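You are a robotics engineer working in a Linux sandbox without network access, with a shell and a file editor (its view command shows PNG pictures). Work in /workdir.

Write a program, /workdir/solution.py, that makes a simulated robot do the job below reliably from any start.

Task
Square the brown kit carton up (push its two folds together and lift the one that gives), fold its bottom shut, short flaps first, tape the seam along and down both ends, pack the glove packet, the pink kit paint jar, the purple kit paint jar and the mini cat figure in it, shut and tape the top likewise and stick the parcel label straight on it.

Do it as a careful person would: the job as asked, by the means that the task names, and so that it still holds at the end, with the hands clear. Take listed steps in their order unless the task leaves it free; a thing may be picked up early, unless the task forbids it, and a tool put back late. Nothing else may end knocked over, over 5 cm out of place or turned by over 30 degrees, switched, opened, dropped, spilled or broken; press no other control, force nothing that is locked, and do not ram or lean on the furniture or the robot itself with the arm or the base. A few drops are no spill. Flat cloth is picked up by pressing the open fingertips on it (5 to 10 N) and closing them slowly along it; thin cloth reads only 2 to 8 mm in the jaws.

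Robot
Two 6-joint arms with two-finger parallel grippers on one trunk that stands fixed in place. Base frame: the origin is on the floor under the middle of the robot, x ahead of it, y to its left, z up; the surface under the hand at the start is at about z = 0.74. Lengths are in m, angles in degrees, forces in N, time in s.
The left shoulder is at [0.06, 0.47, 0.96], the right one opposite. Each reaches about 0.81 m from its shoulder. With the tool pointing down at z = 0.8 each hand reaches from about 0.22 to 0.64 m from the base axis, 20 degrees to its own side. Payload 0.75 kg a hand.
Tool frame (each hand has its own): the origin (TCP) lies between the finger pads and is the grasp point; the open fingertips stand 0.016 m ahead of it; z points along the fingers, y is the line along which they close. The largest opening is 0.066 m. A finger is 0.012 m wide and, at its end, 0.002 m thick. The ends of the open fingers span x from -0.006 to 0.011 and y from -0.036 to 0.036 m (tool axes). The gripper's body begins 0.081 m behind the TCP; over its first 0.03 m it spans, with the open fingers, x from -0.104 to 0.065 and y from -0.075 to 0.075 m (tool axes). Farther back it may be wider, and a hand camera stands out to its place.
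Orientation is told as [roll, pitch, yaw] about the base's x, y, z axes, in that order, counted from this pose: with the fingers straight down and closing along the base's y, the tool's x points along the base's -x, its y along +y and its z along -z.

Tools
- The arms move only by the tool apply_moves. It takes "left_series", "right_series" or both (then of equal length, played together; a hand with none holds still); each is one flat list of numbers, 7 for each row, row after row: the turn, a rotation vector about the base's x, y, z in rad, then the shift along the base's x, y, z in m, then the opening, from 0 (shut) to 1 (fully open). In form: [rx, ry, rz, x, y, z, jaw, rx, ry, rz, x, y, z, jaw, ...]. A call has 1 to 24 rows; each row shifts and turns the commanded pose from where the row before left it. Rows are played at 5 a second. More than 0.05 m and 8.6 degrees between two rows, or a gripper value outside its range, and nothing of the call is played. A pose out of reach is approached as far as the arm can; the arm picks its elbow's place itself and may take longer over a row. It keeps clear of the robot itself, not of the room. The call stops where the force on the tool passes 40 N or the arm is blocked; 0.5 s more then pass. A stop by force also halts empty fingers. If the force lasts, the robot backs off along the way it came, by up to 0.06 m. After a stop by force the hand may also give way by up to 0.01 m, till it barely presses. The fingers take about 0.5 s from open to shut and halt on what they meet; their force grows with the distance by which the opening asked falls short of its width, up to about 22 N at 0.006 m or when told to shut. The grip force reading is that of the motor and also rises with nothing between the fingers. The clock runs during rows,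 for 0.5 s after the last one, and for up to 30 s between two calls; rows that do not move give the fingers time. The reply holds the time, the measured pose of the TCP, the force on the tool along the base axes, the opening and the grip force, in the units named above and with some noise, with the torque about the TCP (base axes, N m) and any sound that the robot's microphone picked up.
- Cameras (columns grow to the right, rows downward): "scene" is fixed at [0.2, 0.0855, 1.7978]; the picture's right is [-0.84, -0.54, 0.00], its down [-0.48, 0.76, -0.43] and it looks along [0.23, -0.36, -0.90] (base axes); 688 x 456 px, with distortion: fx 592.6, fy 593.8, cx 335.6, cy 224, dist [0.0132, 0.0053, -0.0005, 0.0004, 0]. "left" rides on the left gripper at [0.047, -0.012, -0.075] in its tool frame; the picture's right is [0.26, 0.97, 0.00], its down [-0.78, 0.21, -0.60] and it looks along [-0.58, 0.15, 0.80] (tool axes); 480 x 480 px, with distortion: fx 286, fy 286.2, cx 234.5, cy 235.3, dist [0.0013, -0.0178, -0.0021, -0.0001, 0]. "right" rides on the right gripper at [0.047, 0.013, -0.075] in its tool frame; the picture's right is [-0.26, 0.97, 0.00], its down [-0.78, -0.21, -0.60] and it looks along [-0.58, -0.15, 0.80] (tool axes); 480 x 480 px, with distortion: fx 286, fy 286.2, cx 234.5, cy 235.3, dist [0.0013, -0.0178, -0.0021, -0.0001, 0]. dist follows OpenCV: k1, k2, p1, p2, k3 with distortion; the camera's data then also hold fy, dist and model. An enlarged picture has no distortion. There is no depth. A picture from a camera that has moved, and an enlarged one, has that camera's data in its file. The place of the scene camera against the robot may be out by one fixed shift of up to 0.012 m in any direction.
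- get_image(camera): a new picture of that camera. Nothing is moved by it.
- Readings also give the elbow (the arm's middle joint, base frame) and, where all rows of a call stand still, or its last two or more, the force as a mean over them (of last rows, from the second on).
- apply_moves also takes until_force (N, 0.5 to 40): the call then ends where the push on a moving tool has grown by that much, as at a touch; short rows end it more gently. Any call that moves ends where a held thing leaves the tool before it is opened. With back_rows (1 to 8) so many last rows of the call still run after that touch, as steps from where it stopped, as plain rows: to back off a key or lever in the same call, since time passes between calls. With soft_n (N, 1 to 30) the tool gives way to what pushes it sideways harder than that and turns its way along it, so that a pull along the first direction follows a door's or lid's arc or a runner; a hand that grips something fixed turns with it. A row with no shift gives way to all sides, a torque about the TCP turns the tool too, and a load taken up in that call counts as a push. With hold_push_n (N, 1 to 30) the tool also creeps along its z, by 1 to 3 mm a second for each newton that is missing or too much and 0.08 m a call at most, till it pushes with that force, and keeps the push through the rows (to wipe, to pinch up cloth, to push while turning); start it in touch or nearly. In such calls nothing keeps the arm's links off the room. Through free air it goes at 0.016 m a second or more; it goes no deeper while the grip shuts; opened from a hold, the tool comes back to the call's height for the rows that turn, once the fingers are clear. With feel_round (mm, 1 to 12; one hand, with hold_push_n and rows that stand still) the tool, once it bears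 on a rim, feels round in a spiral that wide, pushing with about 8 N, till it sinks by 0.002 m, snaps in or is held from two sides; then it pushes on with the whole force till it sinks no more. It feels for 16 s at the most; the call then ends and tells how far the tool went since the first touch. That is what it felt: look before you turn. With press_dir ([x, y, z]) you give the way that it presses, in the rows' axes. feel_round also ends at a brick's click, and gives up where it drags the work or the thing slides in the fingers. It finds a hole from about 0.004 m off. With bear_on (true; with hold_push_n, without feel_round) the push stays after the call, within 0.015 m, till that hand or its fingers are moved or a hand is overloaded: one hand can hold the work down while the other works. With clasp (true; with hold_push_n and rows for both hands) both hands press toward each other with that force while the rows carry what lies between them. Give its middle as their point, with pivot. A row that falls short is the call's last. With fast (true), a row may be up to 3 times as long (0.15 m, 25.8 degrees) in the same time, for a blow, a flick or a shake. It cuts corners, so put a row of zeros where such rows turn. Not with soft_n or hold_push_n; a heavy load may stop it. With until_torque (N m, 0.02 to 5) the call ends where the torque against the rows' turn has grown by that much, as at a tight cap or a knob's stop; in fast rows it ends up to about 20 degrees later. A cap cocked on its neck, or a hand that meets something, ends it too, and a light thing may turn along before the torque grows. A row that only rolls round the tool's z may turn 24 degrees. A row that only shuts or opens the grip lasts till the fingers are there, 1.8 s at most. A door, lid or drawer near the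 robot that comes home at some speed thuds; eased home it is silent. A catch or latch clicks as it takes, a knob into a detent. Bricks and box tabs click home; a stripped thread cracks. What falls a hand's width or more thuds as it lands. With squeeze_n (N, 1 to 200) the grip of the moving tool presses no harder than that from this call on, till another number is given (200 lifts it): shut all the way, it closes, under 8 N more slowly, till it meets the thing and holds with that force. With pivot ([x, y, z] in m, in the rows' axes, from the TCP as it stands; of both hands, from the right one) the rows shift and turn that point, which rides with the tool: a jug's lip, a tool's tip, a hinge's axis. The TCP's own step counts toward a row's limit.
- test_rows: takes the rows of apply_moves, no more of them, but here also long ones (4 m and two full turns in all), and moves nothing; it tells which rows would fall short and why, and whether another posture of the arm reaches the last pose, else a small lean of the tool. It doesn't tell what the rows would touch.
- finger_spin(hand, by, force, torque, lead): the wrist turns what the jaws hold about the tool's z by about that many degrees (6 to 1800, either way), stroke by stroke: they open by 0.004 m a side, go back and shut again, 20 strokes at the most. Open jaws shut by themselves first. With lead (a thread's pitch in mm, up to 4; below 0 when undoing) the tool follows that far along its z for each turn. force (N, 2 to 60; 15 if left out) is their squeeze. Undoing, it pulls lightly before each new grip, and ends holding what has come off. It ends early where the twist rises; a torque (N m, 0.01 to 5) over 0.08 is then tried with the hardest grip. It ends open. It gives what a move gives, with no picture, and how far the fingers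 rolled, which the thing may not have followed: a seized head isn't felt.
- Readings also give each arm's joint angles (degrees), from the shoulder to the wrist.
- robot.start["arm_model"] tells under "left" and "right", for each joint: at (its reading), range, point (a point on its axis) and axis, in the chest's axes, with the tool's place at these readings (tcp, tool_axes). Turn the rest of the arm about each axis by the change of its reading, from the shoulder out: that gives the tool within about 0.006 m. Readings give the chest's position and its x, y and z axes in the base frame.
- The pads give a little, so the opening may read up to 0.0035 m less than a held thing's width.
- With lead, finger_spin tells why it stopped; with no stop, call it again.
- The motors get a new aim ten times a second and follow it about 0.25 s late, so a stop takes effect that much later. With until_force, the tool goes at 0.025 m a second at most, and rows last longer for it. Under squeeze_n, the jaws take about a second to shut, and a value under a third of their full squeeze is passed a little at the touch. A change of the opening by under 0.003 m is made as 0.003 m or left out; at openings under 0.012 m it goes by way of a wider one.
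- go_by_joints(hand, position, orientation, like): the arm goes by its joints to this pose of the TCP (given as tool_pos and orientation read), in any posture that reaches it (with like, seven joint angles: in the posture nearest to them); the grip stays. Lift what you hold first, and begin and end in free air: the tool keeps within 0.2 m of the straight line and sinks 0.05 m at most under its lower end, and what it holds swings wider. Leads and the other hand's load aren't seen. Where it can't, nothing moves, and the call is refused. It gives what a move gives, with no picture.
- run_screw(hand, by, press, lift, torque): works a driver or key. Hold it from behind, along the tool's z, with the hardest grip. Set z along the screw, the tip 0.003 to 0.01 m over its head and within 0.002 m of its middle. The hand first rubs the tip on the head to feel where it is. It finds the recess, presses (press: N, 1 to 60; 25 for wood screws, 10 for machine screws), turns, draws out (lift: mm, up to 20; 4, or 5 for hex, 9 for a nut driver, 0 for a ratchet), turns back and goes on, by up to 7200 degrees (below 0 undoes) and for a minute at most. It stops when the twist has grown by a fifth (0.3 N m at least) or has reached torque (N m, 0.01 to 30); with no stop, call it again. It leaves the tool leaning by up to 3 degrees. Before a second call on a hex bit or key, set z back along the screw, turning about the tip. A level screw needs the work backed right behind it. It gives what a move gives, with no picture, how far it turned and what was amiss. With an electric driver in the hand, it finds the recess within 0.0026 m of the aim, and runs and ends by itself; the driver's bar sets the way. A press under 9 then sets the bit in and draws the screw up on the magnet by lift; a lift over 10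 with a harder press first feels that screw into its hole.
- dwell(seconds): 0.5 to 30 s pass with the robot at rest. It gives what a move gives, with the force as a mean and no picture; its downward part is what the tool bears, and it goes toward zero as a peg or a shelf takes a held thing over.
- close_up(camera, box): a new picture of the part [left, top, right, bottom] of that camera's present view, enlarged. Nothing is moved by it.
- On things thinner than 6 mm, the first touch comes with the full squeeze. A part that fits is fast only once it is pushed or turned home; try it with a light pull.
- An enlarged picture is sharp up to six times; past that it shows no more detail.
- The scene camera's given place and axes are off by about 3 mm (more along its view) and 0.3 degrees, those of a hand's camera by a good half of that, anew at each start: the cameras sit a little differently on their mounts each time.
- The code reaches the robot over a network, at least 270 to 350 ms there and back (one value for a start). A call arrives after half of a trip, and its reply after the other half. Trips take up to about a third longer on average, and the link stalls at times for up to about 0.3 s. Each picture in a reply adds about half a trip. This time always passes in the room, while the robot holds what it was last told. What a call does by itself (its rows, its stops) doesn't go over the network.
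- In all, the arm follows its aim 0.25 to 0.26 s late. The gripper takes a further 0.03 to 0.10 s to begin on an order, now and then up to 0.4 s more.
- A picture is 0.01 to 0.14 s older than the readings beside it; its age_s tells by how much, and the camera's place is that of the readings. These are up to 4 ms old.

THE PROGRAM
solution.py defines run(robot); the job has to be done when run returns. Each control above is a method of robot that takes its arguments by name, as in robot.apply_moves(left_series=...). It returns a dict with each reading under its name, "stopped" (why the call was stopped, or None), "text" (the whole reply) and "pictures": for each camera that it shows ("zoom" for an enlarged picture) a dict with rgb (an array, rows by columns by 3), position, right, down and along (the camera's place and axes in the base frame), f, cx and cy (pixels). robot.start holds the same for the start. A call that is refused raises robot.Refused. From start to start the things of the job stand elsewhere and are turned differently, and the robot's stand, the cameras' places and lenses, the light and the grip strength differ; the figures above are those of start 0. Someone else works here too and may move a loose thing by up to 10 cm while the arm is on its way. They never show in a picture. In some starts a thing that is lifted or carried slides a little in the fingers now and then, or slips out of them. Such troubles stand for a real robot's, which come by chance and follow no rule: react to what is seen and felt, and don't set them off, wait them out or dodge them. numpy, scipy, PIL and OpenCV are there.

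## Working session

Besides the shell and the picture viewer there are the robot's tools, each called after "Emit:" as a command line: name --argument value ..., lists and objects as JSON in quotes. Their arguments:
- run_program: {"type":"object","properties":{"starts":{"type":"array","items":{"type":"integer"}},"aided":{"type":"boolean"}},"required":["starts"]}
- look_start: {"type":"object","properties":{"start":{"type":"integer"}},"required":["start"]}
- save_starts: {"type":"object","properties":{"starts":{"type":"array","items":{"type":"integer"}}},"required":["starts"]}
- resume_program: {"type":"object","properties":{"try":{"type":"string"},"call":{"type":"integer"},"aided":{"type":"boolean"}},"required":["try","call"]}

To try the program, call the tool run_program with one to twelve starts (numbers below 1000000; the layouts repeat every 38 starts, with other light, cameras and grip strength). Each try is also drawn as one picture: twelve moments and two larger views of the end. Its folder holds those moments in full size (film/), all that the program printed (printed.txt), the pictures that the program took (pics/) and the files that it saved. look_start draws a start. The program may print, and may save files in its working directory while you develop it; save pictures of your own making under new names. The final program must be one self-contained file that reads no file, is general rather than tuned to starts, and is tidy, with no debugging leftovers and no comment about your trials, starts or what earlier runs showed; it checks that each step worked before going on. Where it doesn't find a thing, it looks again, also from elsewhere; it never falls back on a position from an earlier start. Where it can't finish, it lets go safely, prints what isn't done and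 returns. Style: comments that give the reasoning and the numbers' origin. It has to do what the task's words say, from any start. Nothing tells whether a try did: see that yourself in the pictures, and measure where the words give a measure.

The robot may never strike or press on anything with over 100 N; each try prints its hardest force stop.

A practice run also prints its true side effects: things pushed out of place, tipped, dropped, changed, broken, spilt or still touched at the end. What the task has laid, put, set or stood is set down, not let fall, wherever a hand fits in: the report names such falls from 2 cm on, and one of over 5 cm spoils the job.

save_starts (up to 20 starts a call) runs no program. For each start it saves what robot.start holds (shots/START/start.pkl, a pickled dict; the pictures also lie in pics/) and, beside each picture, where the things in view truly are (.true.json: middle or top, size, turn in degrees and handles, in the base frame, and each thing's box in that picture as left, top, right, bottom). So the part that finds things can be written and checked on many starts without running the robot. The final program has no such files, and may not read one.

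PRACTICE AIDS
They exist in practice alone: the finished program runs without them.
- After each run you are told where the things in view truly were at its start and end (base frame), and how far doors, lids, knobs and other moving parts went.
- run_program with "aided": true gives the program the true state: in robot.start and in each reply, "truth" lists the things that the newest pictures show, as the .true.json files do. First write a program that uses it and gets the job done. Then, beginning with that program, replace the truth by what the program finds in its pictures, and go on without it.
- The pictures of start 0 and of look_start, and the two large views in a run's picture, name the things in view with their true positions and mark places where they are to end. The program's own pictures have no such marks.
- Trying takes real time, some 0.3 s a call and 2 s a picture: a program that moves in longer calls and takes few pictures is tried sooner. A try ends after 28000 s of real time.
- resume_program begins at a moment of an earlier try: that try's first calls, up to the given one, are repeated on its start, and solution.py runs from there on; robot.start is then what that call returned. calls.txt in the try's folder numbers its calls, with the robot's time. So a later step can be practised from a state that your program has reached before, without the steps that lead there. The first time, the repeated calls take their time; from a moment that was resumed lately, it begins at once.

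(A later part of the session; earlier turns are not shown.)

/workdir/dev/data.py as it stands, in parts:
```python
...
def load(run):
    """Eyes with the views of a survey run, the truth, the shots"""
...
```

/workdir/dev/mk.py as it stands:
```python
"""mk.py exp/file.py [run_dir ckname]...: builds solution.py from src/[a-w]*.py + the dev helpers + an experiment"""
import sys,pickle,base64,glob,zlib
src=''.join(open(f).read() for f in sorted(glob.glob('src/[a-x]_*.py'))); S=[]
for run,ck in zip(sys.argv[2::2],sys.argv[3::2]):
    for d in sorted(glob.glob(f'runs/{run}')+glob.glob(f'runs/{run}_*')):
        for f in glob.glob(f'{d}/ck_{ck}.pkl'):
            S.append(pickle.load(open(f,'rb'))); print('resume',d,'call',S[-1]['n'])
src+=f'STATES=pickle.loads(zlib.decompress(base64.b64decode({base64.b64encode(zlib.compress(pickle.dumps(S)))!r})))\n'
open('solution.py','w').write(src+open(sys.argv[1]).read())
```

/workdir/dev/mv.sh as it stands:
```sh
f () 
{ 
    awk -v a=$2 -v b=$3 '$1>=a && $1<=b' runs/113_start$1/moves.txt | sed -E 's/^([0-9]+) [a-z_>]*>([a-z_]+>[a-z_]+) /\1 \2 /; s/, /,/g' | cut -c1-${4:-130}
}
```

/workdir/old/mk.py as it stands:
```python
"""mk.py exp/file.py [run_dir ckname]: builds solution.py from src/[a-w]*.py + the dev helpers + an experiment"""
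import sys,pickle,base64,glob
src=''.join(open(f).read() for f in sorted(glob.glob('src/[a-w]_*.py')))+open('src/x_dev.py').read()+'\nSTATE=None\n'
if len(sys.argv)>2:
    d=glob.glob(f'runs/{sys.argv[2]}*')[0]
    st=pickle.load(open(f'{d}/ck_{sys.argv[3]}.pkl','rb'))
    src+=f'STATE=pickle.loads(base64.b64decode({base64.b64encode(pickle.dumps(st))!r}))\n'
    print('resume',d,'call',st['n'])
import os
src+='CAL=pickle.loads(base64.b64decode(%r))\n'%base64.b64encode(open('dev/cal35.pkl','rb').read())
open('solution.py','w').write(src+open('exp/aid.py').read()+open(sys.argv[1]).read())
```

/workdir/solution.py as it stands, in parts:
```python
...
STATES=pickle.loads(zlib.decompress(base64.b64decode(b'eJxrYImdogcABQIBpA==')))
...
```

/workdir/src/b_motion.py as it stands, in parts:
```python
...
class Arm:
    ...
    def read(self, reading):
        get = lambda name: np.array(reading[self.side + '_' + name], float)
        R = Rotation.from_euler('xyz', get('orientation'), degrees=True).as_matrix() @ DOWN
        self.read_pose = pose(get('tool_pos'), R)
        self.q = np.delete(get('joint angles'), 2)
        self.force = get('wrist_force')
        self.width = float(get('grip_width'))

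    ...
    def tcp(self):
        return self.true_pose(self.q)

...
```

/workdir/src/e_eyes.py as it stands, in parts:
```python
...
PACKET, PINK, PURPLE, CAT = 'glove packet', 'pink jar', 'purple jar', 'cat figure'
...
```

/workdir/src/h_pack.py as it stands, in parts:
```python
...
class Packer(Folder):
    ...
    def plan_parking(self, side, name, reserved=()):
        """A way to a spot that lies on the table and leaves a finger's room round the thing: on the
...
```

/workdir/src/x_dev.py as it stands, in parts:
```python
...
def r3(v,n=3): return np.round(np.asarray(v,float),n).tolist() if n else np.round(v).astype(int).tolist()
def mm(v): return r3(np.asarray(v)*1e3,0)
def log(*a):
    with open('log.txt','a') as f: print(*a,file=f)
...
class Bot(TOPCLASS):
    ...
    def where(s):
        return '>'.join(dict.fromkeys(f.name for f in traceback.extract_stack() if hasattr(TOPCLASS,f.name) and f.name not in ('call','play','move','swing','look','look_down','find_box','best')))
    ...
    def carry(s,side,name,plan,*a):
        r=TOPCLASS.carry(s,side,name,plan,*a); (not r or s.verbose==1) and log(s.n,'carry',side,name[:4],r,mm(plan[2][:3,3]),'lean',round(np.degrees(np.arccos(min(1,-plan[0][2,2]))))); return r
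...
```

```bash
cd /workdir; for s in 27 5 16 28 1 29 34 10; do echo "== $s $(grep -E 'square_up' runs/113_start$s/log.txt | tail -1) | $(grep -o 'edges [0-9.]*' runs/113_start$s/log.txt)"; grep -E "begin_bottom>fold>bend>trace" runs/113_start$s/moves.txt | head -9 | sed -E 's/^([0-9]+) [a-z_>]* //; s/, /,/g; s/w[0-9.]+//g; s/ R\[[^ ]*//; s/ f.*//; s/,91[0-9]\]/]/; s/ h[0-9.]+//' | tr '\n' ';'; echo; done
```

```text
== 27 241 square_up [528,-113] h-108.7 a89.8 ERR[2,5],0.6 | edges 0.224
L[-1,0,-1] [344,-73] sk2.7 n1;L[-1,1,1] [345,-86] sk-7.2 n5;L[3,5,6] [350,-104] sk-20.9 n9;L[6,10,8] [355,-117] sk-29.3 n13;L[16,15,23] [362,-128] sk-35.1 n14;L[-1,1,-1] [363,-128] sk-32.7 n14;
== 5 166 square_up [539,-21] h-102.6 a78.6 | edges 0.216
L[-1,0,1] [338,-81] sk3.7 n3;L[1,0,3] [339,-98] sk-10.0 n10;L[5,5,7] [341,-103] sk-12.8 n17;L[8,6,14] [341,-106] sk-11.6 n32;L[12,7,25] [342,-107] sk-9.7 n42;L[6,2,10] [343,-96] sk-1.9 n85;L[0,-2,9] [343,-95] sk-1.9 n94;L[1,-3,10] [343,-95] sk-2.0 n103;L[2,-2,10] [343,-95] sk-2.0 n103;
== 16 168 square_up [511,22] h-90.4 a81.6 | edges 0.176
L[0,1,0] [337,-76] sk3.4 n3;L[1,2,1] [338,-92] sk-8.8 n10;L[6,6,5] [340,-96] sk-10.5 n19;L[9,8,11] [340,-98] sk-9.7 n32;L[9,5,17] [341,-96] sk-5.9 n50;L[6,1,9] [342,-89] sk-0.6 n82;L[0,-2,8] [342,-89] sk-0.5 n94;L[1,-2,7] [342,-89] sk-0.5 n104;L[2,-2,7] [342,-88] sk-0.5 n104;
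== 28 162 square_up [495,12] h-89.8 a82.4 moved[-12,9],1 | edges 0.228
L[1,0,-1] [337,-73] sk5.5 n2;L[3,1,-2] [338,-90] sk-7.6 n10;L[7,7,2] [339,-95] sk-10.6 n18;L[11,10,7] [339,-96] sk-9.6 n32;L[9,4,6] [340,-89] sk-2.1 n60;L[6,2,6] [340,-87] sk-0.1 n75;L[3,0,8] [341,-87] sk0.0 n90;L[2,0,7] [341,-87] sk-0.5 n104;L[1,-1,6] [341,-86] sk-0.5 n104;
== 1 245 square_up [524,-10] h-105.5 a89.5 ERR[3,-4],0.2 | edges 0.268
L[1,0,0] [340,-71] sk2.4 n-1;L[1,0,1] [341,-77] sk-2.0 n6;L[5,3,4] [342,-87] sk-9.2 n15;L[8,6,11] [342,-88] sk-9.3 n28;L[11,6,21] [342,-89] sk-8.5 n42;L[9,1,11] [343,-82] sk-2.5 n83;L[3,-3,9] [343,-82] sk-2.4 n95;L[3,-3,8] [343,-82] sk-2.4 n105;L[2,-3,7] [343,-82] sk-2.4 n106;
== 29 264 square_up [512,-55] h-101.2 a82.3 moved[7,5],2 | edges 0.224
L[-1,0,0] [338,-76] sk5.1 n3;L[0,3,1] [339,-92] sk-7.1 n8;L[3,6,4] [341,-99] sk-11.9 n18;L[7,7,11] [341,-101] sk-10.9 n32;L[6,3,11] [344,-95] sk-3.4 n58;L[4,1,10] [344,-92] sk-1.2 n76;L[1,-1,10] [344,-91] sk-1.2 n93;L[1,-2,9] [344,-91] sk-1.3 n104;L[1,-3,9] [343,-91] sk-1.3 n105;
== 34 142 square_up [486,39] h-88.7 a90.2 | edges 0.232
L[-2,0,0] [338,-70] sk1.6 n0;L[0,2,0] [339,-81] sk-6.5 n8;L[6,7,5] [342,-95] sk-16.4 n14;L[12,9,13] [343,-98] sk-15.1 n27;L[18,14,28] [343,-99] sk-13.8 n35;L[7,6,8] [343,-84] sk-2.3 n85;L[0,1,7] [342,-81] sk-2.4 n96;L[0,0,9] [341,-81] sk-2.4 n103;L[0,-1,9] [341,-81] sk-2.4 n104;
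== 10 235 square_up [543,-44] h-108.5 a90.2 | edges 0.272
L[0,0,1] [341,-71] sk2.1 n1;L[1,1,2] [342,-81] sk-5.6 n9;L[4,3,4] [342,-83] sk-7.2 n22;L[5,5,8] [341,-83] sk-7.2 n37;L[5,2,11] [341,-80] sk-4.2 n56;L[5,0,11] [341,-78] sk-2.5 n74;L[3,0,11] [341,-76] sk-1.2 n92;L[2,-2,10] [341,-73] sk1.5 n102;L[1,-1,5] [341,-73] sk1.5 n106;
```

```bash
cd /workdir; sed -n 1,60p dev/lib.py | cut -c1-220; ls runs/113_start10/shot_0599.pkl runs/113_start29/shot_074*.pkl runs/113_start29/shot_065*.pkl; grep -n "def climb" -A16 src/c_vision.py
```

```text
import glob as _g
for _f in sorted(_g.glob('/workdir/src/[a-x]_*.py')): exec(compile(open(_f).read(),_f,'exec'))
np.set_printoptions(precision=3,suppress=True,linewidth=170)
exec(open('/workdir/dev/data.py').read())
runs/113_start10/shot_0599.pkl
runs/113_start29/shot_0651.pkl
runs/113_start29/shot_0654.pkl
runs/113_start29/shot_0745.pkl
181:def climb(score, steps, rounds=5):
182-    """The best offsets near 0 for a score, by trying steps that are halved in each round."""
183-    p, best = np.zeros(len(steps)), score(np.zeros(len(steps)))
184-    for step in np.outer(0.5 ** np.arange(rounds), steps):
185-        for _ in range(8):
186-            before = best
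187-            for change in np.vstack([np.diag(step), -np.diag(step)]):
188-                trial = score(p + change)
189-                if trial > best:
190-                    p, best = p + change, trial
191-            if best == before:
192-                break
193-    return p
194-
195-
196-def slid(T, p):
197-    """T moved on the table by p[:2] and turned about its own upright axis by p[2]."""
```

```bash
cd /workdir; grep -n "^def " dev/data.py; grep -n "def reload_shot" -A14 dev/data.py | cut -c1-200; python3 - <<'E'
exec(open('dev/lib.py').read())
L=[]
for f in ('113_start10/shot_0599','113_start29/shot_0654','113_start29/shot_0745'):
    d=pickle.load(open(f'runs/{f}.pkl','rb')); im=cv2.imdecode(d['pic']['rgb'],1); L.append(cv2.resize(im,(int(420*im.shape[1]/im.shape[0]),420)))
cv2.imwrite('v/a.png',np.hstack(L)[...,::-1])
E
```

```text
2:def shots(run): return [pickle.load(open(f,'rb')) for f in sorted(glob.glob(f'/workdir/runs/{run}/shot_*.pkl'))]
3:def mont(ims,cols,w,out='/workdir/v/a.png'):
12:def load(run):
24:def calibrated(run):
31:def rect(v,K,z,half,n=160,im=None):
34:def reload_shot(f):
40:def dots(v,P_,c=(0,255,0),im=None,r=1):
34:def reload_shot(f):
35-    """A Bot as it was at a shot, the shot's view, and the truth"""
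36-    s=pickle.load(open(f,'rb')); b=object.__new__(Bot); b.__dict__.update(thaw(s['state'])); b.left,b.right=b.arms['left'],b.arms['right']
37-    pic=dict(s['pic'],rgb=cv2.imdecode(s['pic']['rgb'],1)); b.now={}
38-    for t in s['truth'] or []: b.now[t['name']+('2' if t['name'] in b.now else '')]=t
39-    b.tag=s['tag']; return b,b.view(pic,s['cam'] if s['cam'] in HANDS else None)
40-def dots(v,P_,c=(0,255,0),im=None,r=1):
41-    im=np.clip(v.rgb,0,255).astype(np.uint8).copy() if im is None else im
42-    for p in v.pixels(P_).reshape(-1,2): cv2.circle(im,tuple(int(x) for x in np.clip(np.round(p),-9,9999)),r,c,-1)
43-    return im
```

View /workdir/v/a.png

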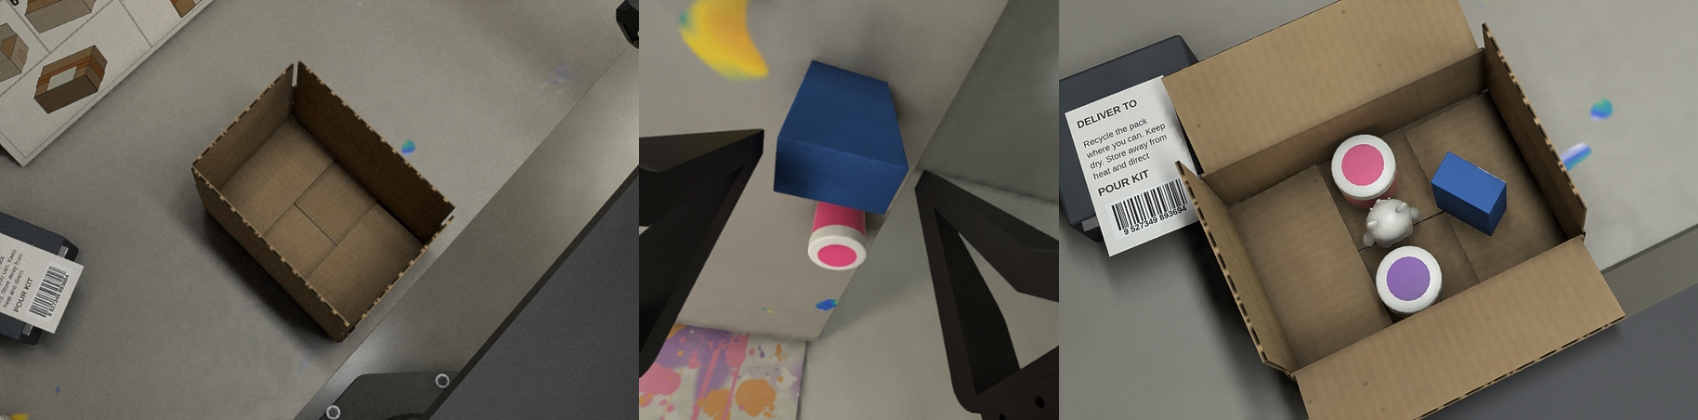

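```bash
cd /workdir; . dev/mv.sh; head -5 runs/113_start29/log.txt | cut -c1-200; f 29 36 110 62 | sed 's/ R\[.*//' | tr '\n' ';'; python3 - <<'E'
exec(open('dev/lib.py').read())
print()
for f in sorted(glob.glob('runs/113_start29/shot_0*.pkl')):
    n=int(f[-8:-4])
    if 30<n<660:
        d=pickle.load(open(f,'rb')); t=[t for t in d['truth'] or [] if 'glove' in t['name']]
        if t: print(n,d['tag'][-22:],t[0]['centre'],t[0]['yaw'],t[0]['tilt'],end='; ')
E
```

```text
flat [365, -142, 740] h-58.5 a2.0 gauge [1, 0, 0] -0.2 edges 0.224 0.464 labe[-1, -1, 0] tape[-1, 1, 3] pink[-1, -1] purp[0, -2] glov[0, -3, 0] cat [-2, -1, -5]
109 square_up [320,-73] h-58.6 a2.0 moved[38,-44],-0
119 square_up [331,-31] h-57.0 a2.0 ERR[1,0],-1.3
129 square_up [306,-29] h-58.0 a2.0
137 !!  ["left  out of reach: row 2 (row 2: the arm would meet the robot's body; short by 0.004 m and 0.0 degrees)"] square_up>insist>bring_flat>slide>lower
39 carry>pick L[1,1,1]w65.9;40 pick>descend L[1,2,-1]w65.9;43 pick>shift L[0,0,-2]w47.0;45 carry>descend L[1,2,5]w47.4;48 clear_table>carry L[-1,-3,0]w47.4;50 release>shift L[-5,-2,-5]w58.1;52 release>shift L[-2,-4,-6]w65.9;58 carry>pick L[2,2,0]w57.0;62 pick>descend L[-3,0,0]w57.0;66 pick>shift L[1,1,-6]w30.0;69 carry>descend L[-1,0,-2]w30.0;71 clear_table>carry L[2,1,2]w30.0;73 release>shift L[1,1,0]w41.1;75 release>shift L[2,2,1]w50.0;82 carry>pick L[3,0,9]w65.9;86 pick>descend L[-2,0,1]w65.9;88 pick>shift L[-2,0,-9]w47.0;91 carry>descend L[0,1,0]w47.0;92 clear_table>carry L[-1,1,0]w47.0;94 release>shift L[-2,1,-2]w58.1;96 release>shift L[0,1,0]w65.9;101 bring_flat>slide L[1,1,5]w65.9;102 slide>lower L[1,1,5]w65.9;103 slide>lower L[1,1,5]w65.9;104 bring_flat>slide L[2,1,7]w65.9;105 bring_flat>slide L[2,1,7]w65.9;106 bring_flat>slide L[2,1,8]w65.9;
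31 _everywhere>look_round [0.328, 0.167, 0.753] -9.0 0; 33 _everywhere>look_round [0.328, 0.167, 0.753] -9.0 0; 35 survey [0.328, 0.167, 0.753] -9.0 0; 38 carry>pick>check_place [0.328, 0.167, 0.753] -9.0 0; 57 carry>pick>check_place [0.449, 0.401, 0.785] 0.0 90; 81 carry>pick>check_place [0.449, 0.401, 0.785] 0.0 90; 109 square_up>insist [0.449, 0.401, 0.785] 0.0 90; 119 square_up>insist [0.449, 0.401, 0.785] 0.0 90; 129 square_up>insist [0.449, 0.401, 0.785] 0.0 90; 145 square_up>insist [0.449, 0.401, 0.785] 0.0 90; 146 square_up>insist [0.449, 0.401, 0.785] 0.0 90; 161 square_up>insist [0.449, 0.401, 0.785] 0.0 90; 162 square_up>insist [0.449, 0.401, 0.785] 0.0 90; 174 square_up>insist [0.449, 0.401, 0.785] 0.0 90; 190 square_up>insist [0.449, 0.401, 0.785] 0.0 90; 204 square_up>insist [0.449, 0.401, 0.785] 0.0 90; 215 square_up>insist [0.449, 0.401, 0.785] 0.0 90; 264 square_up>insist [0.449, 0.401, 0.785] 0.0 90; 308 shut_bottom>insist [0.449, 0.401, 0.785] 0.0 90; 339 shut_bottom>insist [0.449, 0.401, 0.785] 0.0 90; 347 seal>insist>place_box [0.449, 0.401, 0.785] 0.0 90; 390 seal>insist [0.449, 0.401, 0.785] 0.0 90; 395 t>take_gun>check_place [0.449, 0.401, 0.785] 0.0 90; 405 >insist>tape>sight_gun [0.449, 0.401, 0.785] 0.0 90; 467 seal>tape_end>insist [0.449, 0.401, 0.785] 0.0 90; 482 e_end>insist>place_box [0.449, 0.401, 0.785] 0.0 90; 496 e_end>insist>place_box [0.449, 0.401, 0.785] 0.0 90; 509 e_end>insist>place_box [0.449, 0.401, 0.785] 0.0 90; 514 t>take_gun>check_place [0.449, 0.401, 0.785] 0.0 90; 525 >insist>tape>sight_gun [0.449, 0.401, 0.785] 0.0 90; 586 seal>tape_end>insist [0.449, 0.401, 0.785] 0.0 90; 601 swivel>insist [0.449, 0.401, 0.785] 0.0 90; 617 flip [0.449, 0.401, 0.785] 0.0 90; 637 fill>insist [0.449, 0.401, 0.785] 0.0 90; 651 fill>place_box>insist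 [0.449, 0.401, 0.785] 0.0 90; 654 carry>pick>check_place [0.449, 0.401, 0.785] 0.0 90; 
```

```bash
cd /workdir; cat > exp/g4.py <<'E'
class B2(Bot):
    def call(s,name,**k):
        r=Bot.call(s,name,**k); t=s.now.get('glove packet')
        if t: log(s.n,s.where()[-20:],mm(s.left.tcp[:3,3]),r3(s.left.tcp[:3,2],2),f'{s.left.width*1e3:.0f}',mm(t['centre']),t['yaw'],t['tilt'])
        return r
def run(robot):
    b=B2(robot,STATES); b.carry('left',PACKET,b.plan_parking('left',PACKET))
E
python3 dev/mk.py exp/g4.py 113_start29 survey
```

```text
resume runs/113_start29 call 35
```

Emit:
resume_program --try "113_start29" --call 35 --aided true

```text
start 29: the program ran to its end; ended at 108 s after 21 calls; force stops 0; side effects: none; picture: runs/114_start29/film.png
truly, at the start (base frame, m): brown kit carton middle [0.422, -0.236, 0.742], turned -58.0 degrees; glove packet middle [0.328, 0.167, 0.753], turned -9.0 degrees; brown kit carton inside top [0.384, -0.259, 0.818], turned -58.0 degrees; kit paint jar middle [0.502, -0.039, 0.765], turned 161.0 degrees; kit paint jar middle [0.382, 0.315, 0.765], turned -118.0 degrees; mini cat figure middle [0.384, -0.018, 0.778], turned -10.0 degrees; parcel label middle [0.431, 0.119, 0.815], turned -93.0 degrees; label feeder middle [0.457, 0.118, 0.777], turned -93.0 degrees; brown kit carton left bottom flap middle [0.332, -0.251, 0.748], turned to 0.0 degrees (shut 90.0, open 0.0); brown kit carton front bottom flap middle [0.347, -0.282, 0.742], turned to 0.0 degrees (shut 90.0, open 0.0); brown kit carton left wall middle [0.404, -0.206, 0.748], turned to 2.0 degrees (shut 90.0, open 0.0); brown kit carton back bottom flap middle [0.426, -0.41, 0.751], turned to 0.0 degrees (shut 90.0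, open 0.0); brown kit carton back wall middle [0.501, -0.363, 0.751], turned to 178.0 degrees (shut 90.0, open 0.0); brown kit carton left top flap middle [0.476, -0.161, 0.748], turned to 0.0 degrees (shut 90.0, open 0.0); brown kit carton front top flap middle [0.498, -0.189, 0.742], turned to 0.0 degrees (shut 90.0, open 0.0); brown kit carton back top flap middle [0.577, -0.317, 0.751], turned to 0.0 degrees (shut 90.0, open 0.0)
truly, at the end (base frame, m): brown kit carton middle [0.422, -0.236, 0.742], turned -58.0 degrees; glove packet middle [0.45, 0.4, 0.785], turned 0.0 degrees; brown kit carton inside top [0.384, -0.259, 0.818], turned -58.0 degrees; kit paint jar middle [0.502, -0.039, 0.765], turned 161.0 degrees; kit paint jar middle [0.382, 0.315, 0.765], turned -118.0 degrees; mini cat figure middle [0.384, -0.018, 0.778], turned -10.0 degrees; parcel label middle [0.431, 0.119, 0.815], turned -93.0 degrees; label feeder middle [0.457, 0.118, 0.777], turned -93.0 degrees; brown kit carton back bottom flap middle [0.426, -0.41, 0.751], turned to 0.0 degrees (shut 90.0, open 0.0); brown kit carton front bottom flap middle [0.347, -0.282, 0.742], turned to 0.0 degrees (shut 90.0, open 0.0); brown kit carton left bottom flap middle [0.332, -0.251, 0.748], turned to 0.0 degrees (shut 90.0, open 0.0); red tape gun middle [0.428, -0.577, 0.769], turned -9.0 degrees; brown kit carton back wall middle [0.501, -0.363, 0.751], turned to 178.0 degrees (shut 90.0, open 0.0); brown kit carton left wall middle [0.404, -0.206, 0.748], turned to 2.0 degrees (shut 90.0, open 0.0); brown kit carton back top flap middle [0.577, -0.317, 0.751], turned to 0.0 degrees (shut 90.0, open 0.0); brown kit carton front top flap middle [0.498, -0.189, 0.742], turned to 0.0 degrees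 (shut 90.0, open 0.0)
truly, parts that move: brown kit carton left bottom flap turns from 90 (shut) to 0 (open) degrees: 0 at the start, 0 to 0 on the way, 0 at the end; brown kit carton front bottom flap turns from 90 (shut) to 0 (open) degrees: 0 at the start, 0 to 0 on the way, 0 at the end; brown kit carton left wall turns from 90 (shut) to 0 (open) degrees: 2 at the start, 2 to 2 on the way, 2 at the end; brown kit carton back bottom flap turns from 90 (shut) to 0 (open) degrees: 0 at the start, 0 to 0 on the way, 0 at the end; brown kit carton back wall turns from 90 (shut) to 0 (open) degrees: 178 at the start, 178 to 178 on the way, 178 at the end; brown kit carton left top flap turns from 90 (shut) to 0 (open) degrees: 0 at the start, 0 to 0 on the way, 0 at the end; brown kit carton front top flap turns from 90 (shut) to 0 (open) degrees: 0 at the start, 0 to 0 on the way, 0 at the end; brown kit carton back top flap turns from 90 (shut) to 0 (open) degrees: 0 at the start, 0 to 0 on the way, 0 at the end
```

```bash
cd /workdir; cat runs/114*/log.txt | sed 's/, /,/g'
```

```text
resumed 35
36 carry>pick>travel [330,163,838] [-0.0,0.0,-1.0] 66 [328,167,753] -9.0 0
37 carry>pick>settle [329,163,835] [-0.0,-0.0,-1.0] 66 [328,167,753] -9.0 0
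38 carry>pick>settle [330,167,835] [-0.0,0.01,-1.0] 66 [328,167,753] -9.0 0
39 carry>pick>settle [328,164,836] [-0.0,-0.0,-1.0] 66 [328,167,753] -9.0 0
40 rry>pick>check_place [328,164,836] [-0.0,-0.0,-1.0] 66 [328,167,753] -9.0 0
41 carry>pick [328,164,811] [0.0,-0.01,-1.0] 66 [328,167,753] -9.0 0
42 carry>pick>settle [332,167,811] [0.0,0.0,-1.0] 66 [328,167,753] -9.0 0
43 carry>pick>settle [329,167,809] [-0.01,0.01,-1.0] 66 [328,167,753] -9.0 0
44 carry>pick>settle [330,165,810] [0.0,-0.0,-1.0] 66 [328,167,753] -9.0 0
45 carry>pick>descend [329,166,766] [0.0,-0.0,-1.0] 66 [328,167,753] -9.0 0
46 carry>pick>grip [329,167,763] [0.0,0.0,-1.0] 47 [329,168,753] -9.0 0
47 carry>pick>shift [331,164,834] [0.0,0.0,-1.0] 47 [331,166,824] -9.0 0
48 carry>travel [448,403,826] [0.0,0.01,-1.0] 47 [434,405,826] -1.0 63
49 carry>descend [450,404,781] [0.01,0.0,-1.0] 47 [437,405,787] 0.0 68
50 carry>descend>settle [449,404,776] [0.0,0.0,-1.0] 47 [438,404,787] 0.0 70
51 carry>descend>settle [447,400,776] [-0.0,0.0,-1.0] 47 [436,401,787] 0.0 71
52 carry [447,399,765] [-0.0,-0.0,-1.0] 47 [441,400,787] 0.0 79
53 carry>release>grip [447,400,764] [-0.0,0.0,-1.0] 58 [450,400,785] 0.0 90
54 carry>release>shift [444,399,767] [-0.02,0.0,-1.0] 58 [450,400,785] 0.0 90
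55 carry>release>grip [444,399,767] [-0.02,-0.0,-1.0] 66 [450,400,785] 0.0 90
56 carry>release>shift [446,399,877] [-0.02,-0.0,-1.0] 66 [450,400,785] 0.0 90
```

```bash
cd /workdir; cat > exp/g4.py <<'E'
class B2(Bot):
    def play(s,tracks,jaws=None,rest=0,**o):
        if len(s.left.load) and s.where().endswith('travel'):
            for q in tracks['left']:
                Bot.play(s,{'left':[q]}); t=s.now.get('glove packet'); log(s.n,mm(s.left.tcp[:3,3]),mm(s.left.lag),f'{s.left.width*1e3:.0f}',mm(t['centre']),t['yaw'],t['tilt'])
            raise SystemExit
        return Bot.play(s,tracks,jaws,rest,**o)
def run(robot):
    b=B2(robot,STATES); b.play.__func__
    try: b.carry('left',PACKET,b.plan_parking('left',PACKET))
    except SystemExit: pass
E
sed -i "s/s.where().endswith('travel')/'travel' in s.where()/" exp/g4.py; python3 dev/mk.py exp/g4.py 113_start29 survey
```

```text
resume runs/113_start29 call 35
```

Emit:
resume_program --try "113_start29" --call 35 --aided true

```text
start 29: the program ran to its end; ended at 105 s after 23 calls; force stops 0; side effects: pk gloves is still touched; pk gloves does not stay where it was left; picture: runs/115_start29/film.png
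truly, at the start (base frame, m): brown kit carton middle [0.422, -0.236, 0.742], turned -58.0 degrees; glove packet middle [0.328, 0.167, 0.753], turned -9.0 degrees; brown kit carton inside top [0.384, -0.259, 0.818], turned -58.0 degrees; kit paint jar middle [0.502, -0.039, 0.765], turned 161.0 degrees; kit paint jar middle [0.382, 0.315, 0.765], turned -118.0 degrees; mini cat figure middle [0.384, -0.018, 0.778], turned -10.0 degrees; parcel label middle [0.431, 0.119, 0.815], turned -93.0 degrees; label feeder middle [0.457, 0.118, 0.777], turned -93.0 degrees; brown kit carton left bottom flap middle [0.332, -0.251, 0.748], turned to 0.0 degrees (shut 90.0, open 0.0); brown kit carton front bottom flap middle [0.347, -0.282, 0.742], turned to 0.0 degrees (shut 90.0, open 0.0); brown kit carton left wall middle [0.404, -0.206, 0.748], turned to 2.0 degrees (shut 90.0, open 0.0); brown kit carton back bottom flap middle [0.426, -0.41, 0.751], turned to 0.0 degrees (shut 90.0, open 0.0); brown kit carton back wall middle [0.501, -0.363, 0.751], turned to 178.0 degrees (shut 90.0, open 0.0); brown kit carton left top flap middle [0.476, -0.161, 0.748], turned to 0.0 degrees (shut 90.0, open 0.0); brown kit carton front top flap middle [0.498, -0.189, 0.742], turned to 0.0 degrees (shut 90.0, open 0.0); brown kit carton back top flap middle [0.577, -0.317, 0.751], turned to 0.0 degrees (shut 90.0, open 0.0)
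truly, at the end (base frame, m): brown kit carton middle [0.422, -0.236, 0.742], turned -58.0 degrees; glove packet middle [0.436, 0.405, 0.827], turned 0.0 degrees; brown kit carton inside top [0.384, -0.259, 0.818], turned -58.0 degrees; kit paint jar middle [0.502, -0.039, 0.765], turned 161.0 degrees; kit paint jar middle [0.382, 0.315, 0.765], turned -118.0 degrees; mini cat figure middle [0.384, -0.018, 0.778], turned -10.0 degrees; parcel label middle [0.431, 0.119, 0.815], turned -93.0 degrees; label feeder middle [0.457, 0.118, 0.777], turned -93.0 degrees; brown kit carton back bottom flap middle [0.426, -0.41, 0.751], turned to 0.0 degrees (shut 90.0, open 0.0); brown kit carton front bottom flap middle [0.347, -0.282, 0.742], turned to 0.0 degrees (shut 90.0, open 0.0); brown kit carton left bottom flap middle [0.332, -0.251, 0.748], turned to 0.0 degrees (shut 90.0, open 0.0); red tape gun middle [0.428, -0.577, 0.769], turned -9.0 degrees; brown kit carton back wall middle [0.501, -0.363, 0.751], turned to 178.0 degrees (shut 90.0, open 0.0); brown kit carton left wall middle [0.404, -0.206, 0.748], turned to 2.0 degrees (shut 90.0, open 0.0); brown kit carton back top flap middle [0.577, -0.317, 0.751], turned to 0.0 degrees (shut 90.0, open 0.0); brown kit carton front top flap middle [0.498, -0.189, 0.742], turned to 0.0 degrees (shut 90.0, open 0.0)
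truly, parts that move: brown kit carton left bottom flap turns from 90 (shut) to 0 (open) degrees: 0 at the start, 0 to 0 on the way, 0 at the end; brown kit carton front bottom flap turns from 90 (shut) to 0 (open) degrees: 0 at the start, 0 to 0 on the way, 0 at the end; brown kit carton left wall turns from 90 (shut) to 0 (open) degrees: 2 at the start, 2 to 2 on the way, 2 at the end; brown kit carton back bottom flap turns from 90 (shut) to 0 (open) degrees: 0 at the start, 0 to 0 on the way, 0 at the end; brown kit carton back wall turns from 90 (shut) to 0 (open) degrees: 178 at the start, 178 to 178 on the way, 178 at the end; brown kit carton left top flap turns from 90 (shut) to 0 (open) degrees: 0 at the start, 0 to 0 on the way, 0 at the end; brown kit carton front top flap turns from 90 (shut) to 0 (open) degrees: 0 at the start, 0 to 0 on the way, 0 at the end; brown kit carton back top flap turns from 90 (shut) to 0 (open) degrees: 0 at the start, 0 to 0 on the way, 0 at the end
```

```bash
cd /workdir; cat runs/115*/log.txt | sed 's/, /,/g'
```

```text
resumed 35
48 [354,175,846] [-7,-6,1] 48 [341,178,840] -11.0 32
49 [394,198,859] [3,-2,3] 47 [383,201,858] -14.0 60
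50 [421,220,868] [1,-1,2] 47 [410,223,868] -14.0 57
51 [449,246,878] [1,-1,1] 47 [438,248,877] -14.0 53
52 [473,275,889] [0,0,-1] 47 [462,277,887] -12.0 50
53 [495,305,903] [-1,-1,1] 47 [484,307,901] -10.0 46
54 [514,340,915] [-2,1,-1] 47 [503,341,912] -8.0 43
55 [501,356,890] [-1,0,0] 47 [489,357,888] -7.0 48
56 [483,374,864] [-3,2,-2] 47 [471,375,863] -5.0 55
57 [467,389,845] [0,1,0] 47 [456,390,845] -3.0 60
58 [448,404,826] [0,2,0] 47 [436,405,828] 0.0 66
```

```bash
cd /workdir; for s in 1 5 16 28 34 29 10; do echo "== $s"; grep -E "RETRY|!!|WRONG|tight|best|pin |tape  |LABEL|in box|AGAIN|sight|~" runs/113_start$s/log.txt | grep -v "place_box \[399\|has no room" | sed -E 's/, /,/g; s/ n~(9[0-9]|10[0-9])//; s/ f~(9[0-9]|10[0-9])//' | grep -E "RETRY|!!|WRONG|tight|best|pin |tape  |LABEL|in box|AGAIN|sight|~" | sed -E 's/Trying again,as //; s/\| lat,rot//' | cut -c1-150; done
```

```text
== 1
104 AGAIN cat figure [485,69,778] [-6,0,1]
218 pin 44 0 1 h2.5 miss -1.0 e-1 [8,-8,21]
375 TAPE CHECK WRONG True
387 sight 0.07 droop 3.0 true 3.9
437 tape  F -38,-31,-10 S -99,-81,-63,-46,-28,-10,15,32,49,66,92  [-1,-1] [5,2]
494 sight 0.29 droop 3.0 true 3.9
544 tape  F -38,-24,-3 S -99,-90,-72,-54,-37,-19,7,15,41,58,75  [-6,-1] [-1,4]
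587 flip [404,-134] h174.9 sk-2.6 n-0 f1 l-0 r0 n~9 moved[10,2],-1
608 fill [402,-129] h173.8 sk-2.6 n-0 f1 l-23? r-58 ERR[1,1],1.3 n~8
744 in box [('glove',[-49,-12,-85],-90,0),('kit p',[10,-47,-76],49,0),('kit p',[8,52,-76],-83,0),('mini ',[2,1,-63],-1,0)]
869 TAPE CHECK WRONG True
884 sight 0.13 droop 3.0 true 4.5
935 tape  F -52 snap-31,-31,-24,-3,17 S -81,-63,-46,-28,-10,15,32,49,66,83,100  [-8,-1] [-4,4]
990 sight 0.36 droop -0.5 true 4.3
1042 tape  F -38 snap-31,-31,-24,11 S -90,-72,-54,-37,-19,7,24,41,58,75,92  [-16,-1] [-10,5]
1082 LABEL ([1,-34,2],-1,0)
== 5
140 pin 44 20 1 h2.5 miss -0.0 e-2 [5,-7,21]
304 sight 0.78 droop 2.8 true 4.0
355 tape  F -38,-24,-10 S -99,-81,-63,-46,-28,-10,15,32,49,66,83,100  [1,0] [9,2]
425 sight 0.77 droop 1.7 true 2.7
478 tape  F -31,-17,4 S -99,-90,-72,-54,-37,-19,-2,24,41,58,75,92  [0,-1] [14,5]
545 fill [395,-114] h174.0 sk-2.6 n0 f-0 l-57 r-59 r~-66
638 AGAIN cat figure [485,272,778] [1,-2,4]
655 in box [('glove',[-49,-8,-85],-89,0),('kit p',[11,-47,-76],50,0),('kit p',[10,46,-76],-47,0),('mini ',[4,-1,-63],-5,0)]
751 !!  row 3 (left ): the held thing left the tool seal>insist>fold_long>bend>travel
789 sight 0.79 droop 2.0 true 3.4
841 tape  F -52 snap-31,-31,-24,-3 S -99,-81,-63,-46,-28,-10,15,32,49,66,83,100  [-3,0] [1,4]
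894 sight 0.78 droop 3.0 true 3.4
946 tape  F -52 snap-38,-38,-24,-3 S -99,-90,-72,-54,-37,-19,7,24,41,58,75,92  [-1,0] [8,4]
982 LABEL ([-4,-34,2],1,0)
== 16
142 pin 44 20 1 h2.5 miss -0.0 e-1 [4,-7,20]
309 sight 0.78 droop 2.8 true 3.4
359 tape  F -38,-24,-3 S -99,-81,-63,-46,-28,-10,7,24,49,66,83,100  [-3,-1] [9,3]
425 sight 0.77 droop 3.0 true 3.7
475 tape  F -31,-24,-3 S -99,-81,-63,-46,-28,-10,7,24,41,58,83,100  [-2,-1] [5,3]
638 in box [('glove',[-48,-9,-85],89,0),('kit p',[9,-50,-76],-41,0),('kit p',[9,47,-76],-11,0),('mini ',[5,-4,-63],0,0)]
767 sight 0.78 droop 2.5 true 3.7
817 tape  F -52 snap-38,-38,-24,-3 S -99,-81,-63,-46,-28,-10,15,32,49,66,83,100  [-2,0] [5,3]
898 sight 0.78 droop 4.0 true 4.3
950 tape  F -52 snap-38,-38,-24,-3 S -99,-81,-63,-46,-28,-10,7,24,41,58,75,100  [-3,-1] [4,3]
983 LABEL ([-1,-34,1],1,0)
== 28
44 AGAIN pink jar [490,74,765] [-2,0]
136 pin 44 20 1 h2.5 miss -1.5 e-1 [6,-7,22]
307 sight 0.73 droop 4.7 true 5.6
359 tape  F -31,-17,4,24 S -81,-63,-46,-28,-10,15,24,49,66,83  [-4,-1] [12,5]
413 sight 0.72 droop 5.2 true 5.2
465 tape  F -31,-24,-3,17 S -90,-72,-54,-37,-19,7,24,41,58,75,92  [-3,-1] [6,4]
598 !!  row 1 (left ): the held thing left the tool fill>pack>carry>travel
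616 AGAIN pink jar [359,474,765] [-2,-2]
678 in box [('glove',[-49,-9,-85],89,0),('kit p',[9,-48,-76],81,0),('kit p',[12,47,-76],-28,0),('mini ',[5,2,-63],1,1)]
778 !!  row 3 (left ): the held thing left the tool seal>insist>fold_long>bend>travel
817 sight 0.74 droop 4.0 true 4.6
866 tape  F -52 snap-38,-38,-31,-10 S -99,-81,-63,-46,-28,-10,7,32,49,66,83,100  [-2,-1] [7,3]
922 sight 0.74 droop 1.0 true 0.9
972 tape  F -52 snap-38,-38,-31,-3,17 S -90,-72,-54,-37,-19,7,24,41,58,75,92  [-2,0] [7,4]
1029 LABEL ([-3,-36,1],0,0)
== 34
86 !!  ["left  out of reach: row 1 (row 1: the arm would meet the robot's body; short by 0.006 m and 0.0 degrees)"] square_up>insist>bring_flat>slide>
116 pin 40 0 1 h2.5 miss -0.7 e-0 [5,-8,22]
282 sight 0.71 droop 3.5 true 2.7
331 tape  F -38,-24,-3 S -99,-81,-63,-46,-28,-10,15,32,49,66,83,100  [1,-1] [11,2]
389 sight 0.71 droop 3.0 true 2.5
440 tape  F -31,-24,-3 S -99,-81,-72,-54,-37,-19,7,24,41,58,75,100  [-6,0] [5,3]
602 in box [('glove',[-45,-13,-85],89,0),('kit p',[11,-47,-76],36,0),('kit p',[11,46,-76],-10,0),('mini ',[4,-3,-63],-1,1)]
734 tight travel seal>tape_end>insist>tape>travel right 1
738 sight 0.73 droop 1.3 true 0.5
788 tape  F -52 snap-38,-38,-31,-10,10 S -81,-63,-46,-28,-10,15,32,49,66,83,100  [0,0] [6,2]
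847 sight 0.65 droop 0.7 true -1.0
897 tape  F -52 snap-38,-38,-31,-10,10 S -81,-72,-54,-37,-19,7,24,41,58,75,92  [0,0] [7,2]
== 29
137 !!  ["left  out of reach: row 2 (row 2: the arm would meet the robot's body; short by 0.004 m and 0.0 degrees)"] square_up>insist>bring_flat>slide
153 !!  ["left  out of reach: row 2 (row 2: the arm would meet the robot's body; short by 0.005 m and 0.0 degrees)"] square_up>insist>bring_flat>slide
182 !!  ["left  out of reach: row 2 (row 2: the arm would meet the robot's body; short by 0.005 m and 0.0 degrees)"] square_up>insist>bring_flat>slide
238 pin 44 20 -1 h2.5 miss -0.5 e-0 [2,-9,21]
405 sight 0.75 droop 2.2 true 3.3
458 tape  F -31,-17,4,24 S -81,-63,-46,-28,-10,15,32,49,66,83,100  [0,0] [10,4]
525 sight 0.74 droop 4.5 true 4.4
576 tape  F -31,-17,4 S -99,-90,-72,-54,-37,-19,7,24,41,58,75,92  [0,-1] [13,5]
726 AGAIN cat figure [332,426,778] [0,-3,-5]
745 in box [('glove',[-56,7,-53],1,90),('kit p',[7,-48,-76],-20,0),('kit p',[11,43,-76],-79,0),('mini ',[7,-4,-63],5,0)]
778 !!  row 2 (right ) at 42 N  shut_top>insist>fold_short>fold>bend>trace
825 !!  row 2 (right ) at 46 N  shut_top>insist>fold_short>fold>bend>trace
850 !!  row 2 (right ) at 46 N  shut_top>insist>fold_short>fold>bend>trace
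== 10
102 AGAIN purple jar [475,1,765] [2,-2]
209 pin 44 0 1 h2.5 miss 0.5 e-2 [7,-6,21]
384 sight 0.79 droop 1.7 true 2.6
436 tape  F -38,-24,-3 S -99,-81,-63,-46,-28,-10,15,32,49,66,92  [-4,-1] [7,2]
488 sight 0.79 droop 2.8 true 4.2
540 tape  F -31,-24,-3,17 S -90,-72,-54,-37,-19,7,24,41,58,75  [-5,-1] [0,4]
599 flip [401,-120] h177.6 sk-2.5 n0 f1 l1 r-1 ERR[3,-2],-0.3 n~59 moved[11,0],-1
619 fill [399,-123] h177.3 sk-2.5 n0 f1 l-61 r-59 ERR[3,1],-1.0 n~59 r~-67
```

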